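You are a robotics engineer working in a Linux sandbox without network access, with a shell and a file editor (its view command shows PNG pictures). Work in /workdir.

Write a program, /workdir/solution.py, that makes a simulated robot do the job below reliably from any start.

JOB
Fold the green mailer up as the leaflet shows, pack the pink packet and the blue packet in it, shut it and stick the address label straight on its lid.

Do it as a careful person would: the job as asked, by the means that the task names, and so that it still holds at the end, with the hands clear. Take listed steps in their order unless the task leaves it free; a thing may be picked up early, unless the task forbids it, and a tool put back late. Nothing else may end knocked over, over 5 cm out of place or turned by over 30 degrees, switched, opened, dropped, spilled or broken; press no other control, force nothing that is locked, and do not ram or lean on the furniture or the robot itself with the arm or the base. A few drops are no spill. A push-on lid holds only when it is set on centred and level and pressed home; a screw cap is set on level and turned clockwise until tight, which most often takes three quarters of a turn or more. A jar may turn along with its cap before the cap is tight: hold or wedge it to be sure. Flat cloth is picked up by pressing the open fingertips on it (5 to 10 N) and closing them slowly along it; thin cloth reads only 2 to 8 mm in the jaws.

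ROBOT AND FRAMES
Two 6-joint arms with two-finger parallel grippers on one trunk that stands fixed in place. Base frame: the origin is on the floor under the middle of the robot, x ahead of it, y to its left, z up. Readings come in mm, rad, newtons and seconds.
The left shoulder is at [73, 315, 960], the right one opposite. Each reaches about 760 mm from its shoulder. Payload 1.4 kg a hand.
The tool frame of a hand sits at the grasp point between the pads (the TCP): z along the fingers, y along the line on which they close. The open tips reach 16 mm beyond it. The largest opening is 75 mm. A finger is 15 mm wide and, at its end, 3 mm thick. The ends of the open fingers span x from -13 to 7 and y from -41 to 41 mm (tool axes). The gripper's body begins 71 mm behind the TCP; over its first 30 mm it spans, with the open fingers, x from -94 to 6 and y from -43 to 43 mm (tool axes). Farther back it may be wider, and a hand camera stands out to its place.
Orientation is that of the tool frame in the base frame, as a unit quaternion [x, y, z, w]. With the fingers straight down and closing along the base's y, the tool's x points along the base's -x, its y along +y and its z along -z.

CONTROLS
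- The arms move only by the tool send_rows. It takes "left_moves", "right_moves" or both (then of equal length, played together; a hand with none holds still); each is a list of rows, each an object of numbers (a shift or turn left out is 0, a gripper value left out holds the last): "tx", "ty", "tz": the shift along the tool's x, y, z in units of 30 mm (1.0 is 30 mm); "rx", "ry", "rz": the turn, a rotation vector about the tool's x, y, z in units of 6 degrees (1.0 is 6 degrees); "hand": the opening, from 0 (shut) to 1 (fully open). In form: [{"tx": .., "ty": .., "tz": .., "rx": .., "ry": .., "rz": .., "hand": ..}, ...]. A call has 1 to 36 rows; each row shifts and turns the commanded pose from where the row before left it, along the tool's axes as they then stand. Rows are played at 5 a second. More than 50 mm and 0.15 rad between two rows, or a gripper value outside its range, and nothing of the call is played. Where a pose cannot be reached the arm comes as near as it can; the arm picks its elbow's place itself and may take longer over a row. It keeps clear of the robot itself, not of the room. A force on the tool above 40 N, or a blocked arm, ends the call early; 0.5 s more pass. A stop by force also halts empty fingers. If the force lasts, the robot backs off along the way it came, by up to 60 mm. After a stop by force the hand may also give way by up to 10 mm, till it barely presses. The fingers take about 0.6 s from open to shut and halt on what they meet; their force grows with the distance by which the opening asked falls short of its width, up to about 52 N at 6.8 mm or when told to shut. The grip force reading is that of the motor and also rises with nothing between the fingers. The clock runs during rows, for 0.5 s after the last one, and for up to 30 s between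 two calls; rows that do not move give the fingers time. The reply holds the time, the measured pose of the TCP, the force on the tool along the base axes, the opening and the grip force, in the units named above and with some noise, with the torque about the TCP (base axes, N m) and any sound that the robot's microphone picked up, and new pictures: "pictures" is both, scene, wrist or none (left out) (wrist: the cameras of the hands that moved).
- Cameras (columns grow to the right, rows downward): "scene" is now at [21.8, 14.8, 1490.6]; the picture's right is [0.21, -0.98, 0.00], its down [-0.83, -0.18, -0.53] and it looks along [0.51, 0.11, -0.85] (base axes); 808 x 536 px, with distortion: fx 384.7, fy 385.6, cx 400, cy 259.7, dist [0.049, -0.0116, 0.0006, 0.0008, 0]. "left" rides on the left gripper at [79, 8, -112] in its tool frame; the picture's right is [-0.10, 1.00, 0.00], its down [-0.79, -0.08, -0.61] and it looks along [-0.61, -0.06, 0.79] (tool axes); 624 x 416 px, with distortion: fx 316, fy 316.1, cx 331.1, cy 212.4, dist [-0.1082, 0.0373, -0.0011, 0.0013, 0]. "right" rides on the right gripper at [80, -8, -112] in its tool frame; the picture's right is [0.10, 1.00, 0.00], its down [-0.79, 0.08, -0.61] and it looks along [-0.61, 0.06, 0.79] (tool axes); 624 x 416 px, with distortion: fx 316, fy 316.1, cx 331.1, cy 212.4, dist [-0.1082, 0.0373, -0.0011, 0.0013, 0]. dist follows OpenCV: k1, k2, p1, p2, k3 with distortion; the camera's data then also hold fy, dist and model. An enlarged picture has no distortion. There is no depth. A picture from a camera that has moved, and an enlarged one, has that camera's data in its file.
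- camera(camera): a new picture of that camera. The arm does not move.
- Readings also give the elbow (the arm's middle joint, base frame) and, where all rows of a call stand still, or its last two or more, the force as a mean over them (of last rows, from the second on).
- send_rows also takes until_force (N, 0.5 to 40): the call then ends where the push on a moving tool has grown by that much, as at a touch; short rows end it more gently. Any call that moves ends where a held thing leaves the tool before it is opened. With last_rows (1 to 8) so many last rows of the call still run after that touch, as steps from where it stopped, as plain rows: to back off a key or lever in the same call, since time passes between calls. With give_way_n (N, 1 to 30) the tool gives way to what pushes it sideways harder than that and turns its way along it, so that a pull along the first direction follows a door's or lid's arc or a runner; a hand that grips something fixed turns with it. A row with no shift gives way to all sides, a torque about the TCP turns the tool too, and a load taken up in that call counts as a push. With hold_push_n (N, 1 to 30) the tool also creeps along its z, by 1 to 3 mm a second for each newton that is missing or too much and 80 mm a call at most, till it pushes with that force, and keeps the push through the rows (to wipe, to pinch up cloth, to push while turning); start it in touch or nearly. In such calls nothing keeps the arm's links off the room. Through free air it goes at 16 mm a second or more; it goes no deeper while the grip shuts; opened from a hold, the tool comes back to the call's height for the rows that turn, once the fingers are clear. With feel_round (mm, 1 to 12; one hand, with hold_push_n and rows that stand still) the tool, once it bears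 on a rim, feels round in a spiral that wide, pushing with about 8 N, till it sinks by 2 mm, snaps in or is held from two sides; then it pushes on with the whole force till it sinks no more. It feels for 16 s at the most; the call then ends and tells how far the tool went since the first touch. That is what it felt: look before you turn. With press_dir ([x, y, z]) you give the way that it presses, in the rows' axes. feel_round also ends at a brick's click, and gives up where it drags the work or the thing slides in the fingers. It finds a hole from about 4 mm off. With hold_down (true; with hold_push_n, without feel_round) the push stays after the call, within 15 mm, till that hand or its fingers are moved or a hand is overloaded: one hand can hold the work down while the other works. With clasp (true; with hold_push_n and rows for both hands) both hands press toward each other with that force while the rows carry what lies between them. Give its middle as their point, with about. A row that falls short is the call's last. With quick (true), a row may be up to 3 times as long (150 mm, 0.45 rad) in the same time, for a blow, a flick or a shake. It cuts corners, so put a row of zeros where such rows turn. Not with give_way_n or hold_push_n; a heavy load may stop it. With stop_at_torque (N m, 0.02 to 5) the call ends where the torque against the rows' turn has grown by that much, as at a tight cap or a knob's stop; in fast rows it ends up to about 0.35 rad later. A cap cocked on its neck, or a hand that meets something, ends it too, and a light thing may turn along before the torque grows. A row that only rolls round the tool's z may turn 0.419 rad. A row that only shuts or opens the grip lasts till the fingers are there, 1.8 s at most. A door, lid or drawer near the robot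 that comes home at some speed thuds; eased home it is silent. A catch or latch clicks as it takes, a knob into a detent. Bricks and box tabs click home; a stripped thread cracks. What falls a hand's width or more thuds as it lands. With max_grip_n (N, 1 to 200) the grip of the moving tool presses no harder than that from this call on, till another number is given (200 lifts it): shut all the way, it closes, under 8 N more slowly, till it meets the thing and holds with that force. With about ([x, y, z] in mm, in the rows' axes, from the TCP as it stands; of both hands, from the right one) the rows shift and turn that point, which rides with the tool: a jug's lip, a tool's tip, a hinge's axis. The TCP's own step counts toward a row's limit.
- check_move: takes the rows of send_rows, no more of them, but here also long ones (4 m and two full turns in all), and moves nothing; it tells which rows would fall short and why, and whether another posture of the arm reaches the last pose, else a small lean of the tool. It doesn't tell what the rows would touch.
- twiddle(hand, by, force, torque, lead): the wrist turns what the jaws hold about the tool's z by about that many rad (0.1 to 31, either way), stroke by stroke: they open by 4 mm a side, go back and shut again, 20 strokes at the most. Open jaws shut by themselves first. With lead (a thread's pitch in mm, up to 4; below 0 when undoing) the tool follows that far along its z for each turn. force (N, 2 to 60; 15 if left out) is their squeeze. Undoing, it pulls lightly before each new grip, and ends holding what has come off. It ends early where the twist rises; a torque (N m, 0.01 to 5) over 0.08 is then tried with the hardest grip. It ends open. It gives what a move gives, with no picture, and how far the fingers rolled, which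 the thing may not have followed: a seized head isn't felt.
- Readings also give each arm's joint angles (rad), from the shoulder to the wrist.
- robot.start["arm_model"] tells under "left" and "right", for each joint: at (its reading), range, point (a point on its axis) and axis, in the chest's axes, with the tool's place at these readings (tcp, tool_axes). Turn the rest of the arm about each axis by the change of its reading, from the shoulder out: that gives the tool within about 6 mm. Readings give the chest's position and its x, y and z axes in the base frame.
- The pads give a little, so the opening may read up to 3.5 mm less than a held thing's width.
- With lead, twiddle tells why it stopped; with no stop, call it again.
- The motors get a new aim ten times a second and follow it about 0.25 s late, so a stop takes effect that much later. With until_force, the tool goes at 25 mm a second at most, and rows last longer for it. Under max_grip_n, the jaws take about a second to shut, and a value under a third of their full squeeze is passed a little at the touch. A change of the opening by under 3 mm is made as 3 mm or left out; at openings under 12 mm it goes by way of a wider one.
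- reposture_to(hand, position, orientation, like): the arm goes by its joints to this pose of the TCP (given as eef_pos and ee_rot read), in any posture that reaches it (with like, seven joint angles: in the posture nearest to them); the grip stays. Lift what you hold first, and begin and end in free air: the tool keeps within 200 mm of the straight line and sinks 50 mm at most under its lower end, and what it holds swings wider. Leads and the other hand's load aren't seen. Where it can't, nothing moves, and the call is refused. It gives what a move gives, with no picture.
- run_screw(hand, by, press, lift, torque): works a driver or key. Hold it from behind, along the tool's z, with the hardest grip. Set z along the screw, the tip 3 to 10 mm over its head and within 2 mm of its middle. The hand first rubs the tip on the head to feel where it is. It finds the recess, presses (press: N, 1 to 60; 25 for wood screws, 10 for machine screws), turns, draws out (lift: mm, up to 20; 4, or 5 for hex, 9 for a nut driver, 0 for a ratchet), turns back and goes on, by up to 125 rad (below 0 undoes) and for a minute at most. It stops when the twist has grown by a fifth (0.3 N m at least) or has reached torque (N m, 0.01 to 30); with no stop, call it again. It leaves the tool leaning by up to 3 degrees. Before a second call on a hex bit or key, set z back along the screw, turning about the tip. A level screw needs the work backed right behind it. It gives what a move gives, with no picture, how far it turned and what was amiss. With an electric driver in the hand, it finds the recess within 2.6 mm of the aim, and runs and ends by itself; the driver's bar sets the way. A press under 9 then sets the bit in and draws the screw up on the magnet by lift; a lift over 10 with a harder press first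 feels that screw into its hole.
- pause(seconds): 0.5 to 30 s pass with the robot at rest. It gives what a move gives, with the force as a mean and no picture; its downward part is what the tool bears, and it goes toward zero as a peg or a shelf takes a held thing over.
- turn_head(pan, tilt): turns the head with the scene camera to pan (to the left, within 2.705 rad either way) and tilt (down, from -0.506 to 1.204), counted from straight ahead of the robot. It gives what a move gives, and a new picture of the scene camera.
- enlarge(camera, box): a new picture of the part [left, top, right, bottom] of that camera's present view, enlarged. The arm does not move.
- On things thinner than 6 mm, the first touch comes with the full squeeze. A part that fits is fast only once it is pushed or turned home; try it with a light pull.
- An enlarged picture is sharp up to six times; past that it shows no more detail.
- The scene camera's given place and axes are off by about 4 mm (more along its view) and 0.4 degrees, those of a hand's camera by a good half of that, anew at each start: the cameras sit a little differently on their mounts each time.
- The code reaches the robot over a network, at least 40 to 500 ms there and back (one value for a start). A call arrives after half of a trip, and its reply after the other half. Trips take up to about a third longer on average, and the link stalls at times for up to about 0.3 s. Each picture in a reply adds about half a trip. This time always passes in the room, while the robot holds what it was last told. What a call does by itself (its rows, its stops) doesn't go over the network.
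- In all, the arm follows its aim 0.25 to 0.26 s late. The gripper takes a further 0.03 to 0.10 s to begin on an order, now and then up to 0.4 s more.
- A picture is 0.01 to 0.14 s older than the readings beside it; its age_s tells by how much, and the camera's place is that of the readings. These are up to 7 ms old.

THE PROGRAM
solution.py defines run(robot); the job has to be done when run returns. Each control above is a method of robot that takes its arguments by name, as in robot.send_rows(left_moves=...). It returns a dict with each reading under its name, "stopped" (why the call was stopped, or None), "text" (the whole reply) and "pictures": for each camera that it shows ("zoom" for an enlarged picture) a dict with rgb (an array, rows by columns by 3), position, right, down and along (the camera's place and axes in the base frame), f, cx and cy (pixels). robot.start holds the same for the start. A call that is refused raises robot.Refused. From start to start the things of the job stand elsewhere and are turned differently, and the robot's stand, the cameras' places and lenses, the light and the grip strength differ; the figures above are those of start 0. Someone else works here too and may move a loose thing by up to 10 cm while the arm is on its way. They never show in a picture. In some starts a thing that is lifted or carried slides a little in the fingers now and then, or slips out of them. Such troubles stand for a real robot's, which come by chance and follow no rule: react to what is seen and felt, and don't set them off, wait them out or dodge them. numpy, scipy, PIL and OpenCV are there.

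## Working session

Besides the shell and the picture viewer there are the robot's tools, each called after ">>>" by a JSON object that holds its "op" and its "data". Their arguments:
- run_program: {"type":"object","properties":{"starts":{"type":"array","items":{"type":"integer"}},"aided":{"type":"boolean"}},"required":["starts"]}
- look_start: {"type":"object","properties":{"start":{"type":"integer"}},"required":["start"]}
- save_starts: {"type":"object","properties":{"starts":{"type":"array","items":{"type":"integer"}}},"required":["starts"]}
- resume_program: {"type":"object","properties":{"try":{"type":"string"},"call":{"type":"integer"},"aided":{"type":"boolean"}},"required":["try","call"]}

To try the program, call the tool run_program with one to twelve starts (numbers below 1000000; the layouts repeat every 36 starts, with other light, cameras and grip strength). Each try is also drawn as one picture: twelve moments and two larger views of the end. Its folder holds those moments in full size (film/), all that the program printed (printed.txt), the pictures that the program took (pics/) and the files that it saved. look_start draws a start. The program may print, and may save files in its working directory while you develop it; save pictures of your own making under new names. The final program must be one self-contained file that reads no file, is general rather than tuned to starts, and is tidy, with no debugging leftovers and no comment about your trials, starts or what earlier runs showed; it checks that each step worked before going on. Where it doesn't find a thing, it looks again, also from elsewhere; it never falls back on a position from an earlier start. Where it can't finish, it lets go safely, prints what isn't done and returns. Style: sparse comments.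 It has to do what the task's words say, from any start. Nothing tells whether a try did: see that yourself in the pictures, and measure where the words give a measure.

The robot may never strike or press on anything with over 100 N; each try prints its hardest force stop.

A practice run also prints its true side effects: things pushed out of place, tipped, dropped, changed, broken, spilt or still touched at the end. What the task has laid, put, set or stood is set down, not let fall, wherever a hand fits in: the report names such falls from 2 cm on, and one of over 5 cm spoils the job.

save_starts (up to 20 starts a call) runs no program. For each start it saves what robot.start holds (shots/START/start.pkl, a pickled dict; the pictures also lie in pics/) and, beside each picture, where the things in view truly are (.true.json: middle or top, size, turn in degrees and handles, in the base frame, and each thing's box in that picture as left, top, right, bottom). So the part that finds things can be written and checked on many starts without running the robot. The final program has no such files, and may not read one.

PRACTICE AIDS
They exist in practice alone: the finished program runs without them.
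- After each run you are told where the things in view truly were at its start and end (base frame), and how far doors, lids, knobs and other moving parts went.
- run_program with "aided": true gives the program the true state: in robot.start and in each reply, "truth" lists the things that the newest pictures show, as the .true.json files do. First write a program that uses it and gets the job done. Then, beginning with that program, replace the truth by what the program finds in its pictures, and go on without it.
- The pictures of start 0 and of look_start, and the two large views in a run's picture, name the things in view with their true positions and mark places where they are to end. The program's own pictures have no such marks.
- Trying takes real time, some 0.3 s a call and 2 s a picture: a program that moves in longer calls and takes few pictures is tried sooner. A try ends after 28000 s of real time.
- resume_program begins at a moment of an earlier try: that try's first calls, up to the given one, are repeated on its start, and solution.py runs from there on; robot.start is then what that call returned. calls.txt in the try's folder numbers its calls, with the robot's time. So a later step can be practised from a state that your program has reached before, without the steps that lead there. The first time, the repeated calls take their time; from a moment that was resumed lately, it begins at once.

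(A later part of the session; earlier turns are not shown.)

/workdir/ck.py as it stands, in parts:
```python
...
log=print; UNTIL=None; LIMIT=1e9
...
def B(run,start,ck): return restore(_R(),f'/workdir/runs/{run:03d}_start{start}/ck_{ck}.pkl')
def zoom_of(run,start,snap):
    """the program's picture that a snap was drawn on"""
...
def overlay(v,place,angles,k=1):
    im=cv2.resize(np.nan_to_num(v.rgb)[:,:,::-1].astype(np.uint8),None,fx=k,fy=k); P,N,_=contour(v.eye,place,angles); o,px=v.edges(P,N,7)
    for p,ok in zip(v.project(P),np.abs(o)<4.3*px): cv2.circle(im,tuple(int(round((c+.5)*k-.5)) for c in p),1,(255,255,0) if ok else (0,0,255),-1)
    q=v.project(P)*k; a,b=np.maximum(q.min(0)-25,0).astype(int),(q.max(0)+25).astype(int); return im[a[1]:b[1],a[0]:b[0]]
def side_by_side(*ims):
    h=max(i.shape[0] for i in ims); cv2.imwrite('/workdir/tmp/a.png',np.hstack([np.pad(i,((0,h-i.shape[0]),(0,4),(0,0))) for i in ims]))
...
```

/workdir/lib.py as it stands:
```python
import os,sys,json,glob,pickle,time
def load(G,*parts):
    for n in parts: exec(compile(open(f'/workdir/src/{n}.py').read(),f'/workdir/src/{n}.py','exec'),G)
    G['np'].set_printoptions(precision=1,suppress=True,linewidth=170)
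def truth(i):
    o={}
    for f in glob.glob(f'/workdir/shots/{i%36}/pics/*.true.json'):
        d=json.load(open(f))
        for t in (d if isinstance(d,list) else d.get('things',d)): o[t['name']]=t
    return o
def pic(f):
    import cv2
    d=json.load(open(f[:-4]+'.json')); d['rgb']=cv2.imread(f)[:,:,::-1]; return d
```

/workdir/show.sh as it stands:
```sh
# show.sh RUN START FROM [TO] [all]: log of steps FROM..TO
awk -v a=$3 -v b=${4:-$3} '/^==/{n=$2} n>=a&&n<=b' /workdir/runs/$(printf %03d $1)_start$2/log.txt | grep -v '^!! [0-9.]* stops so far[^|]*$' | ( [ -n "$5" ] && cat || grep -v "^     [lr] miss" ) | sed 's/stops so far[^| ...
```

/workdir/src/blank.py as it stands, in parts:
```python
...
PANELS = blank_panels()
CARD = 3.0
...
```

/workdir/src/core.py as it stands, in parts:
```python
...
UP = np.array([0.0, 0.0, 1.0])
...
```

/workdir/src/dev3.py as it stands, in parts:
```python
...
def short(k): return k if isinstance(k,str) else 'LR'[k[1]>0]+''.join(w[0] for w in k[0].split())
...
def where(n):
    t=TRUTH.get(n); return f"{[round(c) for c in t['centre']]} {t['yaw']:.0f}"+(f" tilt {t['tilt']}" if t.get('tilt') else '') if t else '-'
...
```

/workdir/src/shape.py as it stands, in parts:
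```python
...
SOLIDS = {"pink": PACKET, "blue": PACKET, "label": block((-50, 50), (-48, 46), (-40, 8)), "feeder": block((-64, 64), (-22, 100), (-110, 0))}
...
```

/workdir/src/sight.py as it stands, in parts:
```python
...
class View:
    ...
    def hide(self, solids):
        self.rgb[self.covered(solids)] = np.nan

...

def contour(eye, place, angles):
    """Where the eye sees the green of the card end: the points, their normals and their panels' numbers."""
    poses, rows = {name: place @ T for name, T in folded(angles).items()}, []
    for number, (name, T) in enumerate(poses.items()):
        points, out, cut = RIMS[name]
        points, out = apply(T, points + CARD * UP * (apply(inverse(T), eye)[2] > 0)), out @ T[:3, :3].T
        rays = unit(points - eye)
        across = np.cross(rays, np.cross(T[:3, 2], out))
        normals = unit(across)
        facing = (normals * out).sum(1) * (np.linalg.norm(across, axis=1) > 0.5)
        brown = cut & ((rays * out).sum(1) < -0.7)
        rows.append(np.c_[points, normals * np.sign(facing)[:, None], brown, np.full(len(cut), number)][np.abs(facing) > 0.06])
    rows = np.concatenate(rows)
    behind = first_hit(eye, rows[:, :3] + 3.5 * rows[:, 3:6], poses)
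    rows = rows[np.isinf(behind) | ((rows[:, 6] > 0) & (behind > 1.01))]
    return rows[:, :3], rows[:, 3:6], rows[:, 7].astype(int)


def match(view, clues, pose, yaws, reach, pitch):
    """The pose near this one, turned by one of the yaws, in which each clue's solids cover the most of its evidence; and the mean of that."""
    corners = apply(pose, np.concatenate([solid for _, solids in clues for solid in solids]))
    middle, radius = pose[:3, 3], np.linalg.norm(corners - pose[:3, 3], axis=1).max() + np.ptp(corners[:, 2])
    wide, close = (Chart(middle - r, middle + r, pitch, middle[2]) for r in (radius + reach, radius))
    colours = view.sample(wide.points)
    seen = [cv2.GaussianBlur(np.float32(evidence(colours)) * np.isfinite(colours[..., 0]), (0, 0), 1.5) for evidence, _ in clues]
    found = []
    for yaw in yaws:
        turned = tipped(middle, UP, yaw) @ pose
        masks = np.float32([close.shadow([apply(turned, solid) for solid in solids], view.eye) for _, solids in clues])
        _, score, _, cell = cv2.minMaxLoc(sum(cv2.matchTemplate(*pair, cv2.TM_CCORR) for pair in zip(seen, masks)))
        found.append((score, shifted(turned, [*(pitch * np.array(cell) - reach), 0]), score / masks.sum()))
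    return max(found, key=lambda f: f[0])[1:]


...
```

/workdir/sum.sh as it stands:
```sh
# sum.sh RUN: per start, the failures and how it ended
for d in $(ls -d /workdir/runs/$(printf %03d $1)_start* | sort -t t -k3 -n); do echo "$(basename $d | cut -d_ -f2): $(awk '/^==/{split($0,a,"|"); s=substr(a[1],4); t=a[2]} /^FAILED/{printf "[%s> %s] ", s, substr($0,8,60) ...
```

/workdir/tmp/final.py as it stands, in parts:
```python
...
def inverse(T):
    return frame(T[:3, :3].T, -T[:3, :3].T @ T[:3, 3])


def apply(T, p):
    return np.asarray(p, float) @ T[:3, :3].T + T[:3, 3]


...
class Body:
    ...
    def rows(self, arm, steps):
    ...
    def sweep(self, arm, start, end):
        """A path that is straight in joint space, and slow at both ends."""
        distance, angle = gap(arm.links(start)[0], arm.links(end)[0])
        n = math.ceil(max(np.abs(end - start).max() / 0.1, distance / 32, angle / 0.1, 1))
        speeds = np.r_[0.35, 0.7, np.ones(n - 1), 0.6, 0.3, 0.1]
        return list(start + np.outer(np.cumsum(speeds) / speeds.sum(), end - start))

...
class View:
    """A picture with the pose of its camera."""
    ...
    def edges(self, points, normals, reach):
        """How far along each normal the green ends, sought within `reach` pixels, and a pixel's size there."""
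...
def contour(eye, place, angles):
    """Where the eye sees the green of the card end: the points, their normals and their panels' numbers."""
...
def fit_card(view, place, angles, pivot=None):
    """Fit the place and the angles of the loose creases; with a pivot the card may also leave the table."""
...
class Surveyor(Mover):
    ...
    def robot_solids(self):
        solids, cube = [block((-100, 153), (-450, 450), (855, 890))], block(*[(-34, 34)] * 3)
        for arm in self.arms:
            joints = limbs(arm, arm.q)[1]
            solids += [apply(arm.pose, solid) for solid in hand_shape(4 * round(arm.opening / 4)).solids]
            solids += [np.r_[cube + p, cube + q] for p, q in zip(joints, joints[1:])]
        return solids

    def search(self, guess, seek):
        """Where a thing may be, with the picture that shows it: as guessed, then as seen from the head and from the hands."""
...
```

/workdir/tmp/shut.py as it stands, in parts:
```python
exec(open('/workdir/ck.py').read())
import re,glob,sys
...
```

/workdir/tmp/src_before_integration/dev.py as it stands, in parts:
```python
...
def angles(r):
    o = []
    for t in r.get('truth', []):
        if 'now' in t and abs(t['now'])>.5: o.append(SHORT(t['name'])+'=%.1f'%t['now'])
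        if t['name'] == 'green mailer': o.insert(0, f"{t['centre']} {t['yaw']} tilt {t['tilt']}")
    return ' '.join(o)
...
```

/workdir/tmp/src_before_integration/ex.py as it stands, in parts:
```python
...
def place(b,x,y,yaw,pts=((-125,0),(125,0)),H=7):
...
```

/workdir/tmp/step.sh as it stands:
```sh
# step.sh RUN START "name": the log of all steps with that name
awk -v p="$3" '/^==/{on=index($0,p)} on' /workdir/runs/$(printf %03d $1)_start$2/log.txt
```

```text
truly, at the start (base frame, mm): green mailer middle [390.0, -9.0, 742.0], turned -90.0 degrees; pink packet middle [367.0, 291.0, 749.0], turned -114.0 degrees; green mailer inside top [394.0, -9.0, 743.0], turned -90.0 degrees; blue packet middle [596.0, 221.0, 749.0], turned 99.0 degrees; address label middle [543.0, -362.0, 815.0], turned -86.0 degrees; green mailer left inner wall middle [390.0, 181.0, 742.0], turned to -0.0 degrees (shut 90.0, open 0.0); green mailer left wall top middle [390.0, 146.0, 742.0], turned to -0.0 degrees (shut 90.0, open 0.0); green mailer left outer wall middle [390.0, 111.0, 742.0], turned to 0.0 degrees (shut 90.0, open 0.0); green mailer left front ear middle [301.0, 102.0, 742.0], turned to 0.0 degrees (shut 90.0, open 0.0); green mailer right front ear middle [301.0, -120.0, 742.0], turned to -0.0 degrees (shut 90.0, open 0.0); green mailer left back ear middle [479.0, 103.0, 742.0], turned to -0.0 degrees (shut 90.0, open 0.0); green mailer right wall top middle [390.0, -163.0, 742.0], turned to -0.0 degrees (shut 90.0, open 0.0); green mailer right outer wall middle [390.0, -129.0, 742.0], turned to 0.0 degrees (shut 90.0, open 0.0); green mailer right inner wall middle [390.0, -198.0, 742.0], turned to -0.0 degrees (shut 90.0, open 0.0); green mailer front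 wall middle [300.0, -9.0, 742.0], turned to -0.0 degrees (shut 90.0, open 0.0); green mailer right back ear middle [479.0, -120.0, 742.0], turned to -0.0 degrees (shut 90.0, open 0.0)
truly, at the end (base frame, mm): green mailer middle [394.0, -200.0, 741.0], turned -78.0 degrees; blue packet middle [387.0, -174.0, 752.0], turned -168.0 degrees; address label middle [397.0, -216.0, 804.0], turned -77.0 degrees; green mailer right wall top middle [412.0, -283.0, 805.0], turned to 90.2 degrees (shut 90.0, open 0.0); green mailer right outer wall middle [413.0, -287.0, 773.0], turned to 89.6 degrees (shut 90.0, open 0.0); green mailer right lid wing middle [411.0, -274.0, 779.0], turned to 93.0 degrees (shut 90.0, open 0.0); green mailer right inner wall middle [411.0, -280.0, 773.0], turned to 89.1 degrees (shut 90.0, open 0.0); green mailer lid middle [395.0, -200.0, 802.0], turned to 91.5 degrees (shut 90.0, open 0.0); green mailer front wall middle [336.0, -212.0, 773.0], turned to 89.4 degrees (shut 90.0, open 0.0); green mailer tuck flap middle [339.0, -212.0, 772.0], turned to 88.1 degrees (shut 90.0, open 0.0); green mailer back wall middle [451.0, -188.0, 773.0], turned to 90.8 degrees (shut 90.0, open 0.0); green mailer left wall top middle [376.0, -117.0, 805.0], turned to 90.0 degrees (shut 90.0, open 0.0); label feeder middle [580.0, -359.0, 777.0], turned -86.0 degrees; teal swab middle [543.0, -539.0, 755.0], turned 1.0 degrees; green mailer left lid wing middle [380.0, -130.0, 779.0], turned to 103.2 degrees (shut 90.0, open 0.0); green mailer left front ear middle [344.0, -124.0, 772.0], turned to 89.5 degrees (shut 90.0, open 0.0)
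truly, parts that move: green mailer left inner wall turns from 90 (shut) to 0 (open) degrees: -0 at the start, -0 to 104.3 on the way, 89.3 at the end; green mailer left wall top turns from 90 (shut) to 0 (open) degrees: -0 at the start, -0 to 99.8 on the way, 90 at the end; green mailer left outer wall turns from 90 (shut) to 0 (open) degrees: 0 at the start, 0 to 90.4 on the way, 89.6 at the end; green mailer left front ear turns from 90 (shut) to 0 (open) degrees: 0 at the start, -71.1 to 140.4 on the way, 89.5 at the end; green mailer right front ear turns from 90 (shut) to 0 (open) degrees: -0 at the start, -71.1 to 142.2 on the way, 89.5 at the end; green mailer left back ear turns from 90 (shut) to 0 (open) degrees: -0 at the start, -77.3 to 143.7 on the way, 89.5 at the end; green mailer right wall top turns from 90 (shut) to 0 (open) degrees: -0 at the start, -0 to 98.4 on the way, 90.2 at the end; green mailer right outer wall turns from 90 (shut) to 0 (open) degrees: 0 at the start, 0 to 90.4 on the way, 89.6 at the end

start 98: the program ran to its end; ended at 1430 s after 736 calls; force stops 0; side effects: none; picture: runs/096_start98/film.png
truly, at the start (base frame, mm): green mailer middle [477.0, -65.0, 741.0], turned -118.0 degrees; pink packet middle [556.0, 313.0, 749.0], turned 113.0 degrees; green mailer inside top [481.0, -67.0, 743.0], turned -118.0 degrees; blue packet middle [649.0, 197.0, 749.0], turned -134.0 degrees; address label middle [544.0, -396.0, 815.0], turned -82.0 degrees; green mailer right front ear middle [346.0, -121.0, 741.0], turned to -0.0 degrees (shut 90.0, open 0.0); green mailer right wall top middle [404.0, -202.0, 741.0], turned to 0.0 degrees (shut 90.0, open 0.0); green mailer right outer wall middle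 [421.0, -171.0, 741.0], turned to -0.0 degrees (shut 90.0, open 0.0); green mailer right inner wall middle [388.0, -232.0, 741.0], turned to 0.0 degrees (shut 90.0, open 0.0); green mailer right back ear middle [503.0, -206.0, 741.0], turned to 0.0 degrees (shut 90.0, open 0.0); green mailer left front ear middle [452.0, 75.0, 741.0], turned to -0.0 degrees (shut 90.0, open 0.0); green mailer front wall middle [398.0, -23.0, 741.0], turned to 0.0 degrees (shut 90.0, open 0.0); green mailer back wall middle [557.0, -108.0, 741.0], turned to -0.0 degrees (shut 90.0, open 0.0); green mailer right lid wing middle [589.0, -239.0, 741.0], turned to 0.0 degrees (shut 90.0, open 0.0); green mailer left outer wall middle [534.0, 40.0, 741.0], turned to -0.0 degrees (shut 90.0, open 0.0); green mailer left wall top middle [551.0, 71.0, 741.0], turned to 0.0 degrees (shut 90.0, open 0.0)
truly, at the end (base frame, mm): green mailer middle [402.0, -194.0, 741.0], turned -77.0 degrees; blue packet middle [393.0, -171.0, 752.0], turned -169.0 degrees; address label middle [403.0, -207.0, 804.0], turned -76.0 degrees; green mailer right wall top middle [420.0, -277.0, 804.0], turned to 91.0 degrees (shut 90.0, open 0.0); green mailer right outer wall middle [421.0, -280.0, 773.0], turned to 89.6 degrees (shut 90.0, open 0.0); green mailer right lid wing middle [419.0, -268.0, 779.0], turned to 92.8 degrees (shut 90.0, open 0.0); green mailer right inner wall middle [420.0, -273.0, 773.0], turned to 88.4 degrees (shut 90.0, open 0.0); green mailer lid middle [402.0, -194.0, 802.0], turned to 91.4 degrees (shut 90.0, open 0.0); green mailer front wall middle [344.0, -207.0, 773.0], turned to 89.4 degrees (shut 90.0, open 0.0); green mailer tuck flap middle [347.0, -207.0, 772.0], turned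 to 88.2 degrees (shut 90.0, open 0.0); teal swab middle [514.0, -557.0, 755.0], turned -4.0 degrees; green mailer back wall middle [459.0, -181.0, 773.0], turned to 90.9 degrees (shut 90.0, open 0.0); label feeder middle [581.0, -391.0, 777.0], turned -82.0 degrees; teal swab middle [513.0, -582.0, 755.0], turned -4.0 degrees; green mailer left wall top middle [383.0, -111.0, 805.0], turned to 90.0 degrees (shut 90.0, open 0.0); green mailer left lid wing middle [387.0, -124.0, 779.0], turned to 103.2 degrees (shut 90.0, open 0.0)
truly, parts that move: green mailer right front ear turns from 90 (shut) to 0 (open) degrees: -0 at the start, -70 to 143.9 on the way, 89.5 at the end; green mailer right wall top turns from 90 (shut) to 0 (open) degrees: 0 at the start, -0.1 to 99 on the way, 91 at the end; green mailer right outer wall turns from 90 (shut) to 0 (open) degrees: -0 at the start, -0 to 90.4 on the way, 89.6 at the end; green mailer right inner wall turns from 90 (shut) to 0 (open) degrees: 0 at the start, 0 to 107.3 on the way, 88.4 at the end; green mailer right back ear turns from 90 (shut) to 0 (open) degrees: 0 at the start, -50.7 to 138.9 on the way, 89.5 at the end; green mailer left front ear turns from 90 (shut) to 0 (open) degrees: -0 at the start, -70 to 141.3 on the way, 89.5 at the end; green mailer front wall turns from 90 (shut) to 0 (open) degrees: 0 at the start, 0 to 158.5 on the way, 89.4 at the end; green mailer back wall turns from 90 (shut) to 0 (open) degrees: -0 at the start, -0 to 162.1 on the way, 90.9 at the end

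start 99: the program ran to its end; ended at 1888 s after 816 calls; force stops 0; side effects: none; picture: runs/096_start99/film.png
truly, at the start (base frame, mm): green mailer middle [535.0, -111.0, 742.0], turned 85.0 degrees; pink packet middle [475.0, 291.0, 749.0], turned 174.0 degrees; green mailer inside top [531.0, -111.0, 743.0], turned 85.0 degrees; blue packet middle [516.0, 187.0, 749.0], turned -34.0 degrees; address label middle [389.0, -369.0, 815.0], turned -124.0 degrees; green mailer left lid wing middle [346.0, -194.0, 742.0], turned to -0.0 degrees (shut 90.0, open 0.0); green mailer tuck flap middle [271.0, -86.0, 741.0], turned to 0.0 degrees (shut 90.0, open 0.0); green mailer lid middle [356.0, -94.0, 742.0], turned to -0.0 degrees (shut 90.0, open 0.0); green mailer left back ear middle [436.0, -213.0, 742.0], turned to -0.0 degrees (shut 90.0, open 0.0); green mailer back wall middle [445.0, -102.0, 742.0], turned to -0.0 degrees (shut 90.0, open 0.0); green mailer right lid wing middle [365.0, 6.0, 742.0], turned to -0.0 degrees (shut 90.0, open 0.0); label feeder middle [419.0, -390.0, 777.0], turned -124.0 degrees; green mailer left outer wall middle [524.0, -230.0, 742.0], turned to -0.0 degrees (shut 90.0, open 0.0); green mailer left wall top middle [520.0, -265.0, 742.0], turned to -0.0 degrees (shut 90.0, open 0.0); green mailer right back ear middle [456.0, 8.0, 742.0], turned to -0.0 degrees (shut 90.0, open 0.0); green mailer left inner wall middle [517.0, -299.0, 742.0], turned to -0.0 degrees (shut 90.0, open 0.0)
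truly, at the end (base frame, mm): green mailer middle [380.0, -187.0, 741.0], turned -81.0 degrees; blue packet middle [377.0, -160.0, 752.0], turned 8.0 degrees; address label middle [387.0, -206.0, 804.0], turned -81.0 degrees; label feeder middle [420.0, -390.0, 777.0], turned -124.0 degrees; green mailer right wall top middle [393.0, -271.0, 804.0], turned to 90.6 degrees (shut 90.0, open 0.0); green mailer right outer wall middle [393.0, -275.0, 773.0], turned to 89.6 degrees (shut 90.0, open 0.0); green mailer right lid wing middle [392.0, -261.0, 779.0], turned to 95.0 degrees (shut 90.0, open 0.0); green mailer right inner wall middle [392.0, -268.0, 773.0], turned to 88.7 degrees (shut 90.0, open 0.0); teal swab middle [421.0, -560.0, 755.0], turned -5.0 degrees; green mailer lid middle [380.0, -187.0, 802.0], turned to 91.4 degrees (shut 90.0, open 0.0); green mailer front wall middle [321.0, -197.0, 773.0], turned to 89.4 degrees (shut 90.0, open 0.0); green mailer tuck flap middle [324.0, -196.0, 772.0], turned to 88.2 degrees (shut 90.0, open 0.0); teal swab middle [419.0, -585.0, 755.0], turned -5.0 degrees; oil stained swab middle [417.0, -610.0, 755.0], turned -5.0 degrees; teal swab middle [415.0, -635.0, 755.0], turned -5.0 degrees; swab rest middle [415.0, -635.0, 747.0], turned -95.0 degrees
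truly, parts that move: green mailer left lid wing turns from 90 (shut) to 0 (open) degrees: -0 at the start, -1 to 172 on the way, 103.2 at the end; green mailer tuck flap turns from 90 (shut) to 0 (open) degrees: 0 at the start, 0 to 115.2 on the way, 88.2 at the end; green mailer lid turns from 90 (shut) to 0 (open) degrees: -0 at the start, -51.2 to 91.5 on the way, 91.4 at the end; green mailer left back ear turns from 90 (shut) to 0 (open) degrees: -0 at the start, -77 to 141.1 on the way, 89.5 at the end; green mailer back wall turns from 90 (shut) to 0 (open) degrees: -0 at the start, -0.1 to 162 on the way, 90.9 at the end; green mailer right lid wing turns from 90 (shut) to 0 (open) degrees: -0 at the start, -0 to 172 on the way, 95 at the end; green mailer left outer wall turns from 90 (shut) to 0 (open) degrees: -0 at the start, -0 to 90.4 on the way, 89.6 at the end; green mailer left wall top turns from 90 (shut) to 0 (open) degrees: -0 at the start, -0 to 98.1 on the way, 90.6 at the end

start 101: the program ran to its end; ended at 1482 s after 774 calls; force stops 0; side effects: none; picture: runs/096_start101/film.png
truly, at the start (base frame, mm): green mailer middle [466.0, -84.0, 741.0], turned -117.0 degrees; pink packet middle [374.0, 210.0, 749.0], turned -122.0 degrees; green mailer inside top [470.0, -85.0, 743.0], turned -117.0 degrees; blue packet middle [562.0, 274.0, 749.0], turned -114.0 degrees; address label middle [440.0, -447.0, 815.0], turned -71.0 degrees; green mailer right front ear middle [336.0, -142.0, 741.0], turned to -0.0 degrees (shut 90.0, open 0.0); green mailer right wall top middle [396.0, -222.0, 741.0], turned to 0.0 degrees (shut 90.0, open 0.0); green mailer right inner wall middle [381.0, -252.0, 741.0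], turned to 0.0 degrees (shut 90.0, open 0.0); green mailer right outer wall middle [412.0, -191.0, 741.0], turned to -0.0 degrees (shut 90.0, open 0.0); green mailer left front ear middle [437.0, 56.0, 741.0], turned to -0.0 degrees (shut 90.0, open 0.0); green mailer right back ear middle [495.0, -223.0, 741.0], turned to 0.0 degrees (shut 90.0, open 0.0); green mailer front wall middle [386.0, -43.0, 741.0], turned to 0.0 degrees (shut 90.0, open 0.0); green mailer back wall middle [547.0, -125.0, 741.0], turned to -0.0 degrees (shut 90.0, open 0.0); green mailer left outer wall middle [521.0, 23.0, 741.0], turned to -0.0 degrees (shut 90.0, open 0.0); green mailer left wall top middle [536.0, 55.0, 741.0], turned to 0.0 degrees (shut 90.0, open 0.0); green mailer left inner wall middle [552.0, 85.0, 741.0], turned to 0.0 degrees (shut 90.0, open 0.0)
truly, at the end (base frame, mm): green mailer middle [404.0, -191.0, 741.0], turned -78.0 degrees; blue packet middle [396.0, -167.0, 752.0], turned -170.0 degrees; address label middle [406.0, -205.0, 804.0], turned -78.0 degrees; green mailer right wall top middle [421.0, -275.0, 804.0], turned to 90.5 degrees (shut 90.0, open 0.0); label feeder middle [475.0, -435.0, 777.0], turned -71.0 degrees; green mailer right outer wall middle [422.0, -278.0, 773.0], turned to 89.6 degrees (shut 90.0, open 0.0); green mailer right lid wing middle [420.0, -265.0, 779.0], turned to 93.2 degrees (shut 90.0, open 0.0); green mailer right inner wall middle [420.0, -271.0, 773.0], turned to 88.9 degrees (shut 90.0, open 0.0); green mailer front wall middle [346.0, -203.0, 773.0], turned to 89.4 degrees (shut 90.0, open 0.0); green mailer lid middle [404.0, -191.0, 802.0], turned to 91.3 degrees (shut 90.0, open 0.0); green mailer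 tuck flap middle [349.0, -203.0, 772.0], turned to 88.3 degrees (shut 90.0, open 0.0); teal swab middle [520.0, -553.0, 755.0], turned -4.0 degrees; green mailer back wall middle [461.0, -180.0, 773.0], turned to 91.0 degrees (shut 90.0, open 0.0); teal swab middle [519.0, -578.0, 755.0], turned -4.0 degrees; green mailer left wall top middle [387.0, -108.0, 805.0], turned to 84.8 degrees (shut 90.0, open 0.0); green mailer left lid wing middle [390.0, -121.0, 779.0], turned to 103.2 degrees (shut 90.0, open 0.0)
truly, parts that move: green mailer right front ear turns from 90 (shut) to 0 (open) degrees: -0 at the start, -70.8 to 141.7 on the way, 89.5 at the end; green mailer right wall top turns from 90 (shut) to 0 (open) degrees: 0 at the start, 0 to 98 on the way, 90.5 at the end; green mailer right inner wall turns from 90 (shut) to 0 (open) degrees: 0 at the start, 0 to 109.6 on the way, 88.9 at the end; green mailer right outer wall turns from 90 (shut) to 0 (open) degrees: -0 at the start, -0 to 90.4 on the way, 89.6 at the end; green mailer left front ear turns from 90 (shut) to 0 (open) degrees: -0 at the start, -70.8 to 139.8 on the way, 89.5 at the end; green mailer right back ear turns from 90 (shut) to 0 (open) degrees: 0 at the start, -52 to 142.1 on the way, 89.5 at the end; green mailer front wall turns from 90 (shut) to 0 (open) degrees: 0 at the start, 0 to 158.7 on the way, 89.4 at the end; green mailer back wall turns from 90 (shut) to 0 (open) degrees: -0 at the start, -0 to 162 on the way, 91 at the end

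start 102: the program ran to its end; ended at 1842 s after 894 calls; force stops 0; side effects: order label is still touched; picture: runs/096_start102/film.png
truly, at the start (base frame, mm): green mailer middle [384.0, -34.0, 742.0], turned 133.0 degrees; pink packet middle [333.0, 243.0, 749.0], turned 161.0 degrees; green mailer inside top [381.0, -36.0, 743.0], turned 133.0 degrees; blue packet middle [494.0, 350.0, 749.0], turned -51.0 degrees; address label middle [523.0, -282.0, 815.0], turned -130.0 degrees; green mailer back wall middle [317.0, -95.0, 742.0], turned to -0.0 degrees (shut 90.0, open 0.0); green mailer lid middle [252.0, -156.0, 742.0], turned to -0.0 degrees (shut 90.0, open 0.0); green mailer right front ear middle [373.0, 109.0, 742.0], turned to -0.0 degrees (shut 90.0, open 0.0); green mailer left lid wing middle [320.0, -230.0, 742.0], turned to -0.0 degrees (shut 90.0, open 0.0); green mailer left back ear middle [394.0, -176.0, 742.0], turned to -0.0 degrees (shut 90.0, open 0.0); green mailer right inner wall middle [255.0, 105.0, 742.0], turned to -0.0 degrees (shut 90.0, open 0.0); green mailer right lid wing middle [184.0, -83.0, 742.0], turned to -0.0 degrees (shut 90.0, open 0.0); green mailer right wall top middle [278.0, 80.0, 742.0], turned to -0.0 degrees (shut 90.0, open 0.0); green mailer right back ear middle [243.0, -13.0, 742.0], turned to -0.0 degrees (shut 90.0, open 0.0); green mailer tuck flap middle [190.0, -214.0, 741.0], turned to 0.0 degrees (shut 90.0, open 0.0); green mailer right outer wall middle [302.0, 54.0, 742.0], turned to -0.0 degrees (shut 90.0, open 0.0)
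truly, at the end (base frame, mm): green mailer middle [360.0, 13.0, 741.0], turned -87.0 degrees; address label middle [300.0, -60.0, 1022.0], turned -93.0 degrees; green mailer left wall top middle [356.0, 98.0, 805.0], turned to 90.2 degrees (shut 90.0, open 0.0); green mailer lid middle [361.0, 13.0, 802.0], turned to 91.3 degrees (shut 90.0, open 0.0); green mailer left front ear middle [323.0, 97.0, 772.0], turned to 89.5 degrees (shut 90.0, open 0.0); green mailer left lid wing middle [358.0, 85.0, 779.0], turned to 103.1 degrees (shut 90.0, open 0.0); green mailer front wall middle [301.0, 11.0, 773.0], turned to 89.3 degrees (shut 90.0, open 0.0); green mailer tuck flap middle [304.0, 11.0, 772.0], turned to 88.3 degrees (shut 90.0, open 0.0); green mailer left inner wall middle [357.0, 95.0, 773.0], turned to 89.1 degrees (shut 90.0, open 0.0); green mailer left outer wall middle [356.0, 102.0, 773.0], turned to 89.6 degrees (shut 90.0, open 0.0); green mailer right wall top middle [364.0, -72.0, 805.0], turned to 89.2 degrees (shut 90.0, open 0.0); green mailer back wall middle [419.0, 16.0, 773.0], turned to 91.0 degrees (shut 90.0, open 0.0); green mailer right lid wing middle [364.0, -62.0, 779.0], turned to 95.0 degrees (shut 90.0, open 0.0); green mailer right inner wall middle [364.0, -68.0, 774.0], turned to 90.2 degrees (shut 90.0, open 0.0); green mailer right outer wall middle [364.0, -75.0, 773.0], turned to 89.6 degrees (shut 90.0, open 0.0)
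truly, parts that move: green mailer back wall turns from 90 (shut) to 0 (open) degrees: -0 at the start, -0 to 160.9 on the way, 91 at the end; green mailer lid turns from 90 (shut) to 0 (open) degrees: -0 at the start, -51 to 91.3 on the way, 91.3 at the end; green mailer right front ear turns from 90 (shut) to 0 (open) degrees: -0 at the start, -69.9 to 140 on the way, 89.5 at the end; green mailer left lid wing turns from 90 (shut) to 0 (open) degrees: -0 at the start, -2.6 to 172 on the way, 103.1 at the end; green mailer left back ear turns from 90 (shut) to 0 (open) degrees: -0 at the start, -73.7 to 144.6 on the way, 89.5 at the end; green mailer right inner wall turns from 90 (shut) to 0 (open) degrees: -0 at the start, -0 to 112.2 on the way, 90.2 at the end; green mailer right lid wing turns from 90 (shut) to 0 (open) degrees: -0 at the start, -0 to 172 on the way, 95 at the end; green mailer right wall top turns from 90 (shut) to 0 (open) degrees: -0 at the start, -0.2 to 97.2 on the way, 89.2 at the end

start 104: the program ran to its end; ended at 1682 s after 815 calls; force stops 0; side effects: none; picture: runs/096_start104/film.png
truly, at the start (base frame, mm): green mailer middle [431.0, -192.0, 742.0], turned 30.0 degrees; pink packet middle [280.0, 202.0, 749.0], turned -103.0 degrees; green mailer inside top [429.0, -189.0, 743.0], turned 30.0 degrees; blue packet middle [328.0, 321.0, 749.0], turned 37.0 degrees; address label middle [401.0, -422.0, 815.0], turned -69.0 degrees; green mailer tuck flap middle [298.0, 37.0, 741.0], turned to 0.0 degrees (shut 90.0, open 0.0); green mailer left outer wall middle [327.0, -252.0, 742.0], turned to -0.0 degrees (shut 90.0, open 0.0); green mailer left front ear middle [379.0, -325.0, 742.0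], turned to -0.0 degrees (shut 90.0, open 0.0); green mailer left wall top middle [297.0, -270.0, 742.0], turned to -0.0 degrees (shut 90.0, open 0.0); green mailer left inner wall middle [267.0, -287.0, 742.0], turned to -0.0 degrees (shut 90.0, open 0.0); label feeder middle [436.0, -409.0, 777.0], turned -69.0 degrees; green mailer lid middle [341.0, -37.0, 742.0], turned to -0.0 degrees (shut 90.0, open 0.0); green mailer front wall middle [476.0, -270.0, 742.0], turned to -0.0 degrees (shut 90.0, open 0.0); green mailer left back ear middle [290.0, -171.0, 742.0], turned to -0.0 degrees (shut 90.0, open 0.0); green mailer left lid wing middle [254.0, -87.0, 742.0], turned to -0.0 degrees (shut 90.0, open 0.0); green mailer right lid wing middle [427.0, 14.0, 742.0], turned to -0.0 degrees (shut 90.0, open 0.0)
truly, at the end (base frame, mm): green mailer middle [372.0, -181.0, 741.0], turned -83.0 degrees; blue packet middle [373.0, -151.0, 752.0], turned 5.0 degrees; address label middle [372.0, -198.0, 804.0], turned -84.0 degrees; green mailer right wall top middle [382.0, -266.0, 804.0], turned to 90.9 degrees (shut 90.0, open 0.0); label feeder middle [436.0, -409.0, 777.0], turned -69.0 degrees; green mailer right outer wall middle [383.0, -269.0, 773.0], turned to 89.6 degrees (shut 90.0, open 0.0); green mailer right lid wing middle [382.0, -257.0, 779.0], turned to 93.2 degrees (shut 90.0, open 0.0); green mailer right inner wall middle [382.0, -262.0, 773.0], turned to 88.4 degrees (shut 90.0, open 0.0); green mailer lid middle [373.0, -181.0, 802.0], turned to 91.2 degrees (shut 90.0, open 0.0); green mailer front wall middle [313.0, -188.0, 773.0], turned to 89.3 degrees (shut 90.0, open 0.0); green mailer tuck flap middle [316.0, -188.0, 772.0], turned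 to 88.3 degrees (shut 90.0, open 0.0); teal swab middle [418.0, -602.0, 755.0], turned -2.0 degrees; teal swab middle [417.0, -627.0, 755.0], turned -2.0 degrees; oil stained swab middle [416.0, -652.0, 755.0], turned -2.0 degrees; green mailer back wall middle [430.0, -175.0, 773.0], turned to 91.1 degrees (shut 90.0, open 0.0); teal swab middle [415.0, -677.0, 755.0], turned -2.0 degrees
truly, parts that move: green mailer tuck flap turns from 90 (shut) to 0 (open) degrees: 0 at the start, 0 to 115.2 on the way, 88.3 at the end; green mailer left outer wall turns from 90 (shut) to 0 (open) degrees: -0 at the start, -0 to 90.4 on the way, 89.6 at the end; green mailer left front ear turns from 90 (shut) to 0 (open) degrees: -0 at the start, -68 to 144 on the way, 89.5 at the end; green mailer left wall top turns from 90 (shut) to 0 (open) degrees: -0 at the start, -0.1 to 98.1 on the way, 90.6 at the end; green mailer left inner wall turns from 90 (shut) to 0 (open) degrees: -0 at the start, -0.3 to 107.4 on the way, 88.7 at the end; green mailer lid turns from 90 (shut) to 0 (open) degrees: -0 at the start, -49.7 to 91.3 on the way, 91.2 at the end; green mailer front wall turns from 90 (shut) to 0 (open) degrees: -0 at the start, -0 to 157.8 on the way, 89.3 at the end; green mailer left back ear turns from 90 (shut) to 0 (open) degrees: -0 at the start, -77.1 to 139.8 on the way, 89.5 at the end
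```

```bash
cd /workdir; sh sum.sh 96 2>&1 | cut -c1-330; W=200 sh show.sh 96 102 22 40 | cut -c1-190 | head -70; grep -B6 -A3 "passed its limit" runs/096_start241/log.txt | cut -c1-190; sh tmp/step.sh 96 101 "lock the left" | grep -v "^     [lr] miss" | cut -c1-190; tail -3 runs/096_start101/log.txt | cut -c1-200
```

```text
start73: DONE t 1524.5 real 2713 cpu 83 @24 rub the label down  call 682 t 1480.0 real 2650 cpu 82
start74: [1 lay the blank out > the pink packet is not in the fingers] [2 lay the blank out > there is no room to carry the pink packet] DONE t 1501.3 real 2654 cpu 90 @26 rub the label down  call 751 t 1469.2 real 2613 cpu 89
start77: [6 fold the left back ear > the card does not follow the hand] DONE t 1846.5 real 3142 cpu 134 @26 rub the label down  call 836 t 1811.3 real 3093 cpu 134
start78: DONE t 1560.7 real 2734 cpu 101 @25 rub the label down  call 753 t 1517.9 real 2673 cpu 100
start81: DONE t 1551.0 real 2796 cpu 132 @24 rub the label down  call 773 t 1517.2 real 2748 cpu 131
start82: DONE t 1698.8 real 2938 cpu 99 @24 rub the label down  call 820 t 1654.6 real 2874 cpu 99
start98: DONE t 1426.4 real 2556 cpu 64 @25 rub the label down  call 724 t 1380.8 real 2480 cpu 63
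start99: DONE t 1882.9 real 3120 cpu 102 @24 rub the label down  call 805 t 1838.5 real 3058 cpu 101
start101: DONE t 1477.9 real 2612 cpu 83 @24 rub the label down  call 762 t 1432.2 real 2551 cpu 82
start102: [23 stick the label on > the right arm was stopped on its way] [24 stick the label on > the right arm was stopped on its way] [25 stick the label on > the right arm was stopped on its way] [26 stick the label on > the right arm was stopped on its way] [27 stick the label on > the right arm was stopped on its way] GAVE 
start104: DONE t 1678.5 real 2879 cpu 114 @25 rub the label down  call 804 t 1638.8 real 2823 cpu 114
start241: DONE t 1457.7 real 2597 cpu 68 @24 rub the label down  call 725 t 1411.8 real 2532 cpu 68
== 22 take the label | call 790 t 1664.5 real 2802 cpu 97
  find s119 label [523, -284, 815] -131 1.21 true [523, -282, 815] -130
  plan stick the label on [1, 16, 23, 44, 44, 26, 96] {}
  peel [0. 0. 0.] [-1. -2.  1.]
== 23 stick the label on | call 801 t 1689.3 real 2841 cpu 101
  plan lay the label [43, 36, 23, 92] {}
  route right 16 [0, 4, 14, 12, 1]
!! 1695.2 right hand out of reach, approached as far as the arm can: row 17 (row 17: the arm would meet the other arm; short by 6.0 mm and 0.017 rad)
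FAILED the right arm was stopped on its way
* s120 failed [360, 13, 741] -87 Lw=103 open [75.0, 0.1]
!! 1698.8 right hand out of reach, approached as far as the arm can: row 4 (row 4: the arm would meet the other arm; short by 20.0 mm and 0.0 rad)
  look s121 194 95 [361, 13, 740] -88 true [360, 13, 741] -87 
  look s122 194 95 [361, 13, 740] -88 true [360, 13, 741] -87 
  look s123 197 92 [361, 17, 740] -88 true [360, 13, 741] -87 Lw=103(90)
  look s124 178 60 [361, 13, 740] -88 true [360, 13, 741] -87 Lw=103(90)
== 24 stick the label on | call 820 t 1720.2 real 2901 cpu 103
  plan lay the label [44, 43, 27, 101] {}
  route right 17 [0, 6, 1]
!! 1727.5 right hand out of reach, approached as far as the arm can: row 24 (row 24: the arm would meet the other arm; short by 12.0 mm and 0.0 rad)
FAILED the right arm was stopped on its way
* s125 failed [360, 13, 741] -87 Lw=103 open [75.0, 0.1]
  look s126 194 95 [361, 13, 740] -88 true [360, 13, 741] -87 
  look s127 194 95 [361, 13, 740] -88 true [360, 13, 741] -87 
  look s128 197 92 [361, 17, 740] -88 true [360, 13, 741] -87 Lw=103(90)
  look s129 178 51 [361, 13, 740] -88 true [360, 13, 741] -87 Lw=103(90)
== 25 stick the label on | call 838 t 1753.0 real 2969 cpu 105
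  plan lay the label [45, 47, 28, 101] {}
  route right 18 [0, 6, 4, 1]
!! 1760.4 right hand out of reach, approached as far as the arm can: row 24 (row 24: the arm would meet the other arm; short by 18.0 mm and 0.0 rad)
FAILED the right arm was stopped on its way
* s130 failed [360, 13, 741] -87 Lw=103 open [75.0, 0.1]
!! 1767.4 left hand out of reach, approached as far as the arm can: row 8 (row 8: joint 4 at its end (1 is at the shoulder); short by 5.0 mm and 0.0 rad)
  look s131 195 94 [361, 13, 740] -88 true [360, 13, 741] -87 
  look s132 194 95 [361, 13, 740] -88 true [360, 13, 741] -87 
  look s133 197 92 [361, 17, 740] -88 true [360, 13, 741] -87 Lw=103(90)
  look s134 178 53 [361, 13, 740] -88 true [360, 13, 741] -87 Lw=103(90)
== 26 stick the label on | call 857 t 1786.1 real 3039 cpu 108
  plan lay the label [43, 36, 23, 93] {}
  route right 17 [0, 6, 1]
!! 1793.5 right hand out of reach, approached as far as the arm can: row 24 (row 24: the arm would meet the other arm; short by 8.0 mm and 0.0 rad)
FAILED the right arm was stopped on its way
* s135 failed [360, 13, 741] -87 Lw=103 open [75.0, 0.1]
  look s136 197 92 [361, 17, 740] -88 true [360, 13, 741] -87 
  look s137 194 95 [361, 13, 740] -88 true [360, 13, 741] -87 
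  look s138 198 91 [361, 17, 740] -88 true [360, 13, 741] -87 Lw=103(90)
  look s139 178 55 [361, 13, 740] -88 true [360, 13, 741] -87 Lw=103(90)
== 27 stick the label on | call 875 t 1819.4 real 3106 cpu 110
  plan lay the label [43, 36, 23, 93] {}
  route right 16 [0, 6, 1]
!! 1827.4 right hand out of reach, approached as far as the arm can: row 27 (row 27: the arm would meet the other arm; short by 25.0 mm and 0.0 rad)
FAILED the right arm was stopped on its way
* s140 failed [360, 13, 741] -87 Lw=103 open [75.0, 0.1]
!! 1830.3 right hand out of reach, approached as far as the arm can: row 8 (row 8: joint 4 at its end (1 is at the shoulder); short by 20.0 mm and 0.017 rad)
!! 1834.0 left hand out of reach, approached as far as the arm can: row 6 (row 6: the arm would meet the other arm; short by 15.0 mm and 0.017 rad)
!! 1835.2 left hand out of reach, approached as far as the arm can: row 1 (row 1: the arm would meet the other arm; short by 10.0 mm and 0.017 rad)
!! 1836.3 right hand out of reach, approached as far as the arm can: row 1 (row 1: the arm would meet the other arm; short by 13.0 mm and 0.035 rad)
  look s141 0 0 [361, 13, 740] -88 true [360, 13, 741] -87 Lw=103(90)
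  look s142 0 0 [226, -148, 740] -72 true [360, 13, 741] -87 Lw=103(90)
!! 1839.2 left hand out of reach, approached as far as the arm can: row 4 (row 4: the arm would meet the other arm; short by 23.0 mm and 0.035 rad)
GAVE UP the left arm was stopped on its way
  glance s037 235 6 [389, -9, 740] -90 true [390, -9, 741] -90 
  adjusted max 2.9 rms [0.1 0.5 1.1 0.6 0.6 0.7 1.  1.  0.4 0.8 0.5 1.  0.7 1.1 1.1 0.7 0.8 0.5 0.7 0.6 0.7 0.4]
  look s038 340 0 [389, -9, 740] -90 true [390, -9, 741] -90 
== 2 lift the front wall | call 111 t 215.4 real 271 cpu 11
  plan lift the front wall [1, 45, 0] {}
  glance s039 218 4 [389, -9, 740] -90 true [390, -9, 741] -90 
!! 238.3 stopped in row 10 (right hand): the force on the tool passed its limit at 40 N (the readings are from after the stop); the commanded pose is now the measured one
  REST OFF right 13 2.4
  look s040 338 0 [400, -8, 740] -89 true [402, -8, 742] -89 
== 3 raise the front wall | call 124 t 245.7 real 317 cpu 11
== 13 lock the left side | call 468 t 886.9 real 1531 cpu 61
  elsewhere roll a side wall 1.0 8.0 [24. 76.  7.]
  plan move the box [1, 0, 1, 0, 0, 0] {}
  glance s069 175 16 [412, 20, 740] -84 true [413, 21, 741] -84 Lbe=81 Lfe=83 Lo=29 front=89(100) lid=-31
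  look s070 376 4 [429, 73, 740] -83 true [430, 75, 741] -83 Lbe=81 Lfe=83 Lo=29
  plan roll a side wall [19, -25, 20, 35, 0, 90] {}
  glance s071 293 8 [429, 74, 740] -83 true [430, 75, 741] -83 Lbe=81 Lfe=83(87) Lo=29 lid=-31
!! 964.6 heard: click, click
  seat 18 [-4.  1. -3.] [-3.  0. 18.]
  look s072 333 5 [428, 74, 740] -83 true [430, 76, 741] -83 Li=94(90) Lt=85(90)
DONE t 1477.9 real 2612 cpu 83
* s111 done [404, -191, 741] -78 Rw=93 open [0.0, 0.0]
address label [406, -205, 804] -78 tilt 2 pink packet [417, -227, 752] -169 blue packet [396, -167, 752] -170
```

```bash
cd /workdir
grep -l "wing did not fold" runs/0[89]*/log.txt; cat > tmp/o.py <<'E'
exec(open('/workdir/ck.py').read())
ims=[]
for run,start,ck,sn in((96,102,24,121),(95,51,23,159)):
    b=B(run,start,ck); v=View(zoom_of(run,start,sn),b.sight)
    A={**b.angles,'base':0,'lid':90,'tuck':90,('wing',1):90,('wing',-1):90}; print({short(k):round(a) for k,a in A.items() if a%90})
    f=fit_card(v,b.place,A); print(f.agreed,f.missed)
    P,N,K=contour(v.eye,f.place,f.angles); o,px=v.edges(P,N,7); names=list(PANELS)
    print({short(names[k]):(int((np.abs(o[K==k])<4.3*px[K==k]).sum()),int((K==k).sum())) for k in set(K)}, px.mean())
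    ims.append(overlay(v,f.place,f.angles,1.5))
side_by_side(*ims)
E
python3 tmp/o.py
```

```text
{}
194 95
{'base': (41, 45), 'front': (69, 69), 'back': (0, 37), 'lid': (34, 34), 'Ro': (26, 27), 'Rt': (25, 25), 'Lo': (0, 27), 'Lt': (0, 25)} 0.42935717075980584
{}
248 60
{'base': (65, 65), 'front': (74, 74), 'back': (6, 38), 'lid': (34, 34), 'Rfe': (5, 5), 'Rbe': (0, 1), 'Ro': (5, 33), 'Rt': (24, 25), 'Lbe': (0, 3), 'Lo': (28, 29), 'Lt': (0, 1)} 0.45707406922665234
```

View /workdir/tmp/a.png

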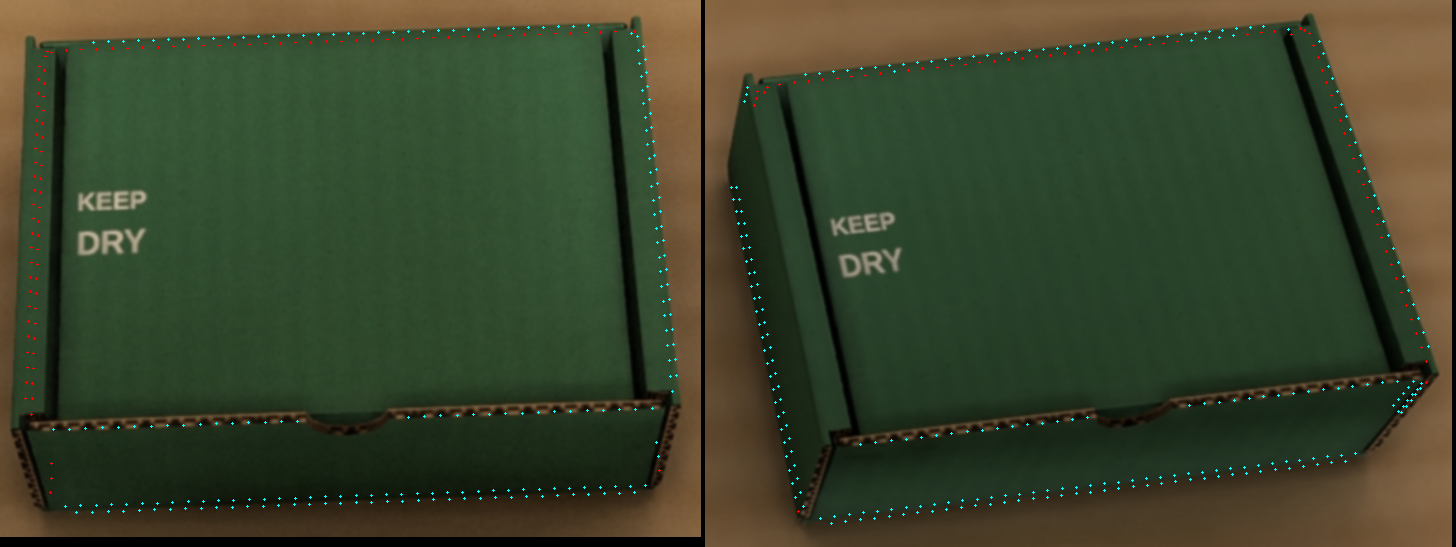

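```bash
cd /workdir && cat > tmp/cv.py <<'E'
exec(open('/workdir/ck.py').read())
import re,glob,inspect,collections
from PIL import Image
src=open('/workdir/src/sight.py').read(); c0=src[src.index('def contour'):src.index('def match')]
c1=c0.replace("points + CARD * UP * (apply(inverse(T), eye)[2] > 0))","points + CARD * np.outer(np.where(cut, apply(inverse(T), eye)[2] > 0, 0.5), UP))").replace(
 "rows.append(np.c_[points, normals * np.sign(facing)[:, None],","normals *= np.sign(facing)[:, None]\n        rows.append(np.c_[points + 2 * normals * ~cut[:, None], normals,").replace("3.5 * rows","3.5 * rows")
assert c1.count('np.outer')==1 and '~cut' in c1
c2=c1.replace("3.5 * rows","2.5 * rows")
R=collections.defaultdict(list)
for start in map(int,sys.argv[1:]):
    run=96; L=open(f'/workdir/runs/096_start{start}/log.txt').read().split('\n'); last=None; bias=None
    for l in L:
        if l.startswith('  look'): last=l
        if l.startswith('==') and last:
            k=int(l.split()[1]); name=' '.join(l.split('|')[0].split()[2:])
            if not re.search('lift|left back ear|bend the right|lock the left|pink|crease the right|tuck the lid|take the label',name): continue
            b=B(run,start,k); v=View(zoom_of(run,start,int(last.split()[1][1:])),b.sight); v.hide(b.robot_solids()); v.hide([apply(T, SOLIDS[n]) for n, T in b.loose.items()])
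            true=np.array(eval(re.search(r'true (\[.*?\])',last)[1]))
            row=[]
            for c in (c0,c1,c2):
                exec(c); f=fit_card(v,b.place,b.angles); e=(f.place[:3,3]-true)[:2]
                if bias is None: bias=e
                row+=[f.agreed,f.missed,*(e-bias),f.angles['back']-b.angles['back'],f.angles['front']-b.angles['front'],f.angles['lid']-b.angles['lid']]
            R[name].append(row)
for n,r in R.items():
    r=np.array(r); print(n[:22].ljust(22),' | '.join('%3.0f %2.0f(max %2.0f) xy %4.1f %4.1f b %4.1f f %4.1f l %4.1f'%(*r[:,i:i+2].mean(0),r[:,i+1].max(),*r[:,i+2:i+7].mean(0)) for i in(0,7,14)))
E
time python3 tmp/cv.py 102 74 81 98 101 241 77
```

```text
lift the front wall    340  0(max  0) xy -0.0  0.1 b  0.0 f  0.0 l  0.0 | 341  1(max  2) xy -0.0  0.1 b  0.0 f  0.0 l  0.0 | 347  1(max  4) xy -0.0  0.1 b  0.0 f -0.0 l  0.0
fold the left back ear 420  4(max  8) xy  0.3  0.1 b  0.3 f -0.0 l -0.5 | 420  4(max  8) xy  1.2  0.1 b  0.9 f -0.7 l -1.1 | 421  8(max 11) xy  1.2  0.1 b  0.8 f -0.7 l -0.9
bend the right side up 409  5(max  8) xy  0.3 -0.0 b  0.1 f -0.0 l -0.1 | 409  5(max  8) xy  1.1  0.0 b  0.7 f -0.7 l -0.7 | 410  5(max  8) xy  1.1  0.0 b  0.5 f -0.7 l -0.4
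lock the left side     371  9(max 29) xy  0.4 -0.3 b  0.0 f  0.0 l -0.0 | 382  9(max 26) xy  1.6  0.8 b  1.2 f -1.2 l -1.0 | 369  8(max 23) xy  1.6  0.8 b  1.2 f -1.2 l -1.1
pack the pink packet   325 15(max 30) xy  0.2  0.3 b  0.0 f  0.0 l -0.0 | 340  9(max 16) xy  1.4 -0.1 b  0.0 f  0.0 l  1.8 | 333  6(max 15) xy  1.5 -0.1 b  0.0 f  0.0 l  1.8
crease the right wing  323 16(max 32) xy  0.1  0.3 b  0.0 f  0.0 l -0.0 | 339  8(max 16) xy  1.4 -0.2 b  0.0 f  0.0 l  1.8 | 332  6(max 15) xy  1.4 -0.1 b  0.0 f  0.0 l  1.8
tuck the lid in        299 23(max 43) xy  0.0 -0.9 b  0.0 f  0.0 l -0.0 | 327 13(max 22) xy  0.9 -0.7 b  0.0 f  0.0 l  2.0 | 314  6(max 13) xy  0.9 -0.8 b  0.0 f  0.0 l  2.0
take the label         252 51(max 70) xy -0.2 -1.3 b  0.0 f  0.0 l  0.0 | 261 49(max 64) xy  0.0 -0.1 b  0.0 f  0.0 l  0.0 | 199 68(max 77) xy  1.2 -0.3 b  0.0 f  0.0 l  0.0
real	1m24.936s
user	1m26.355s
sys	0m1.899s
```

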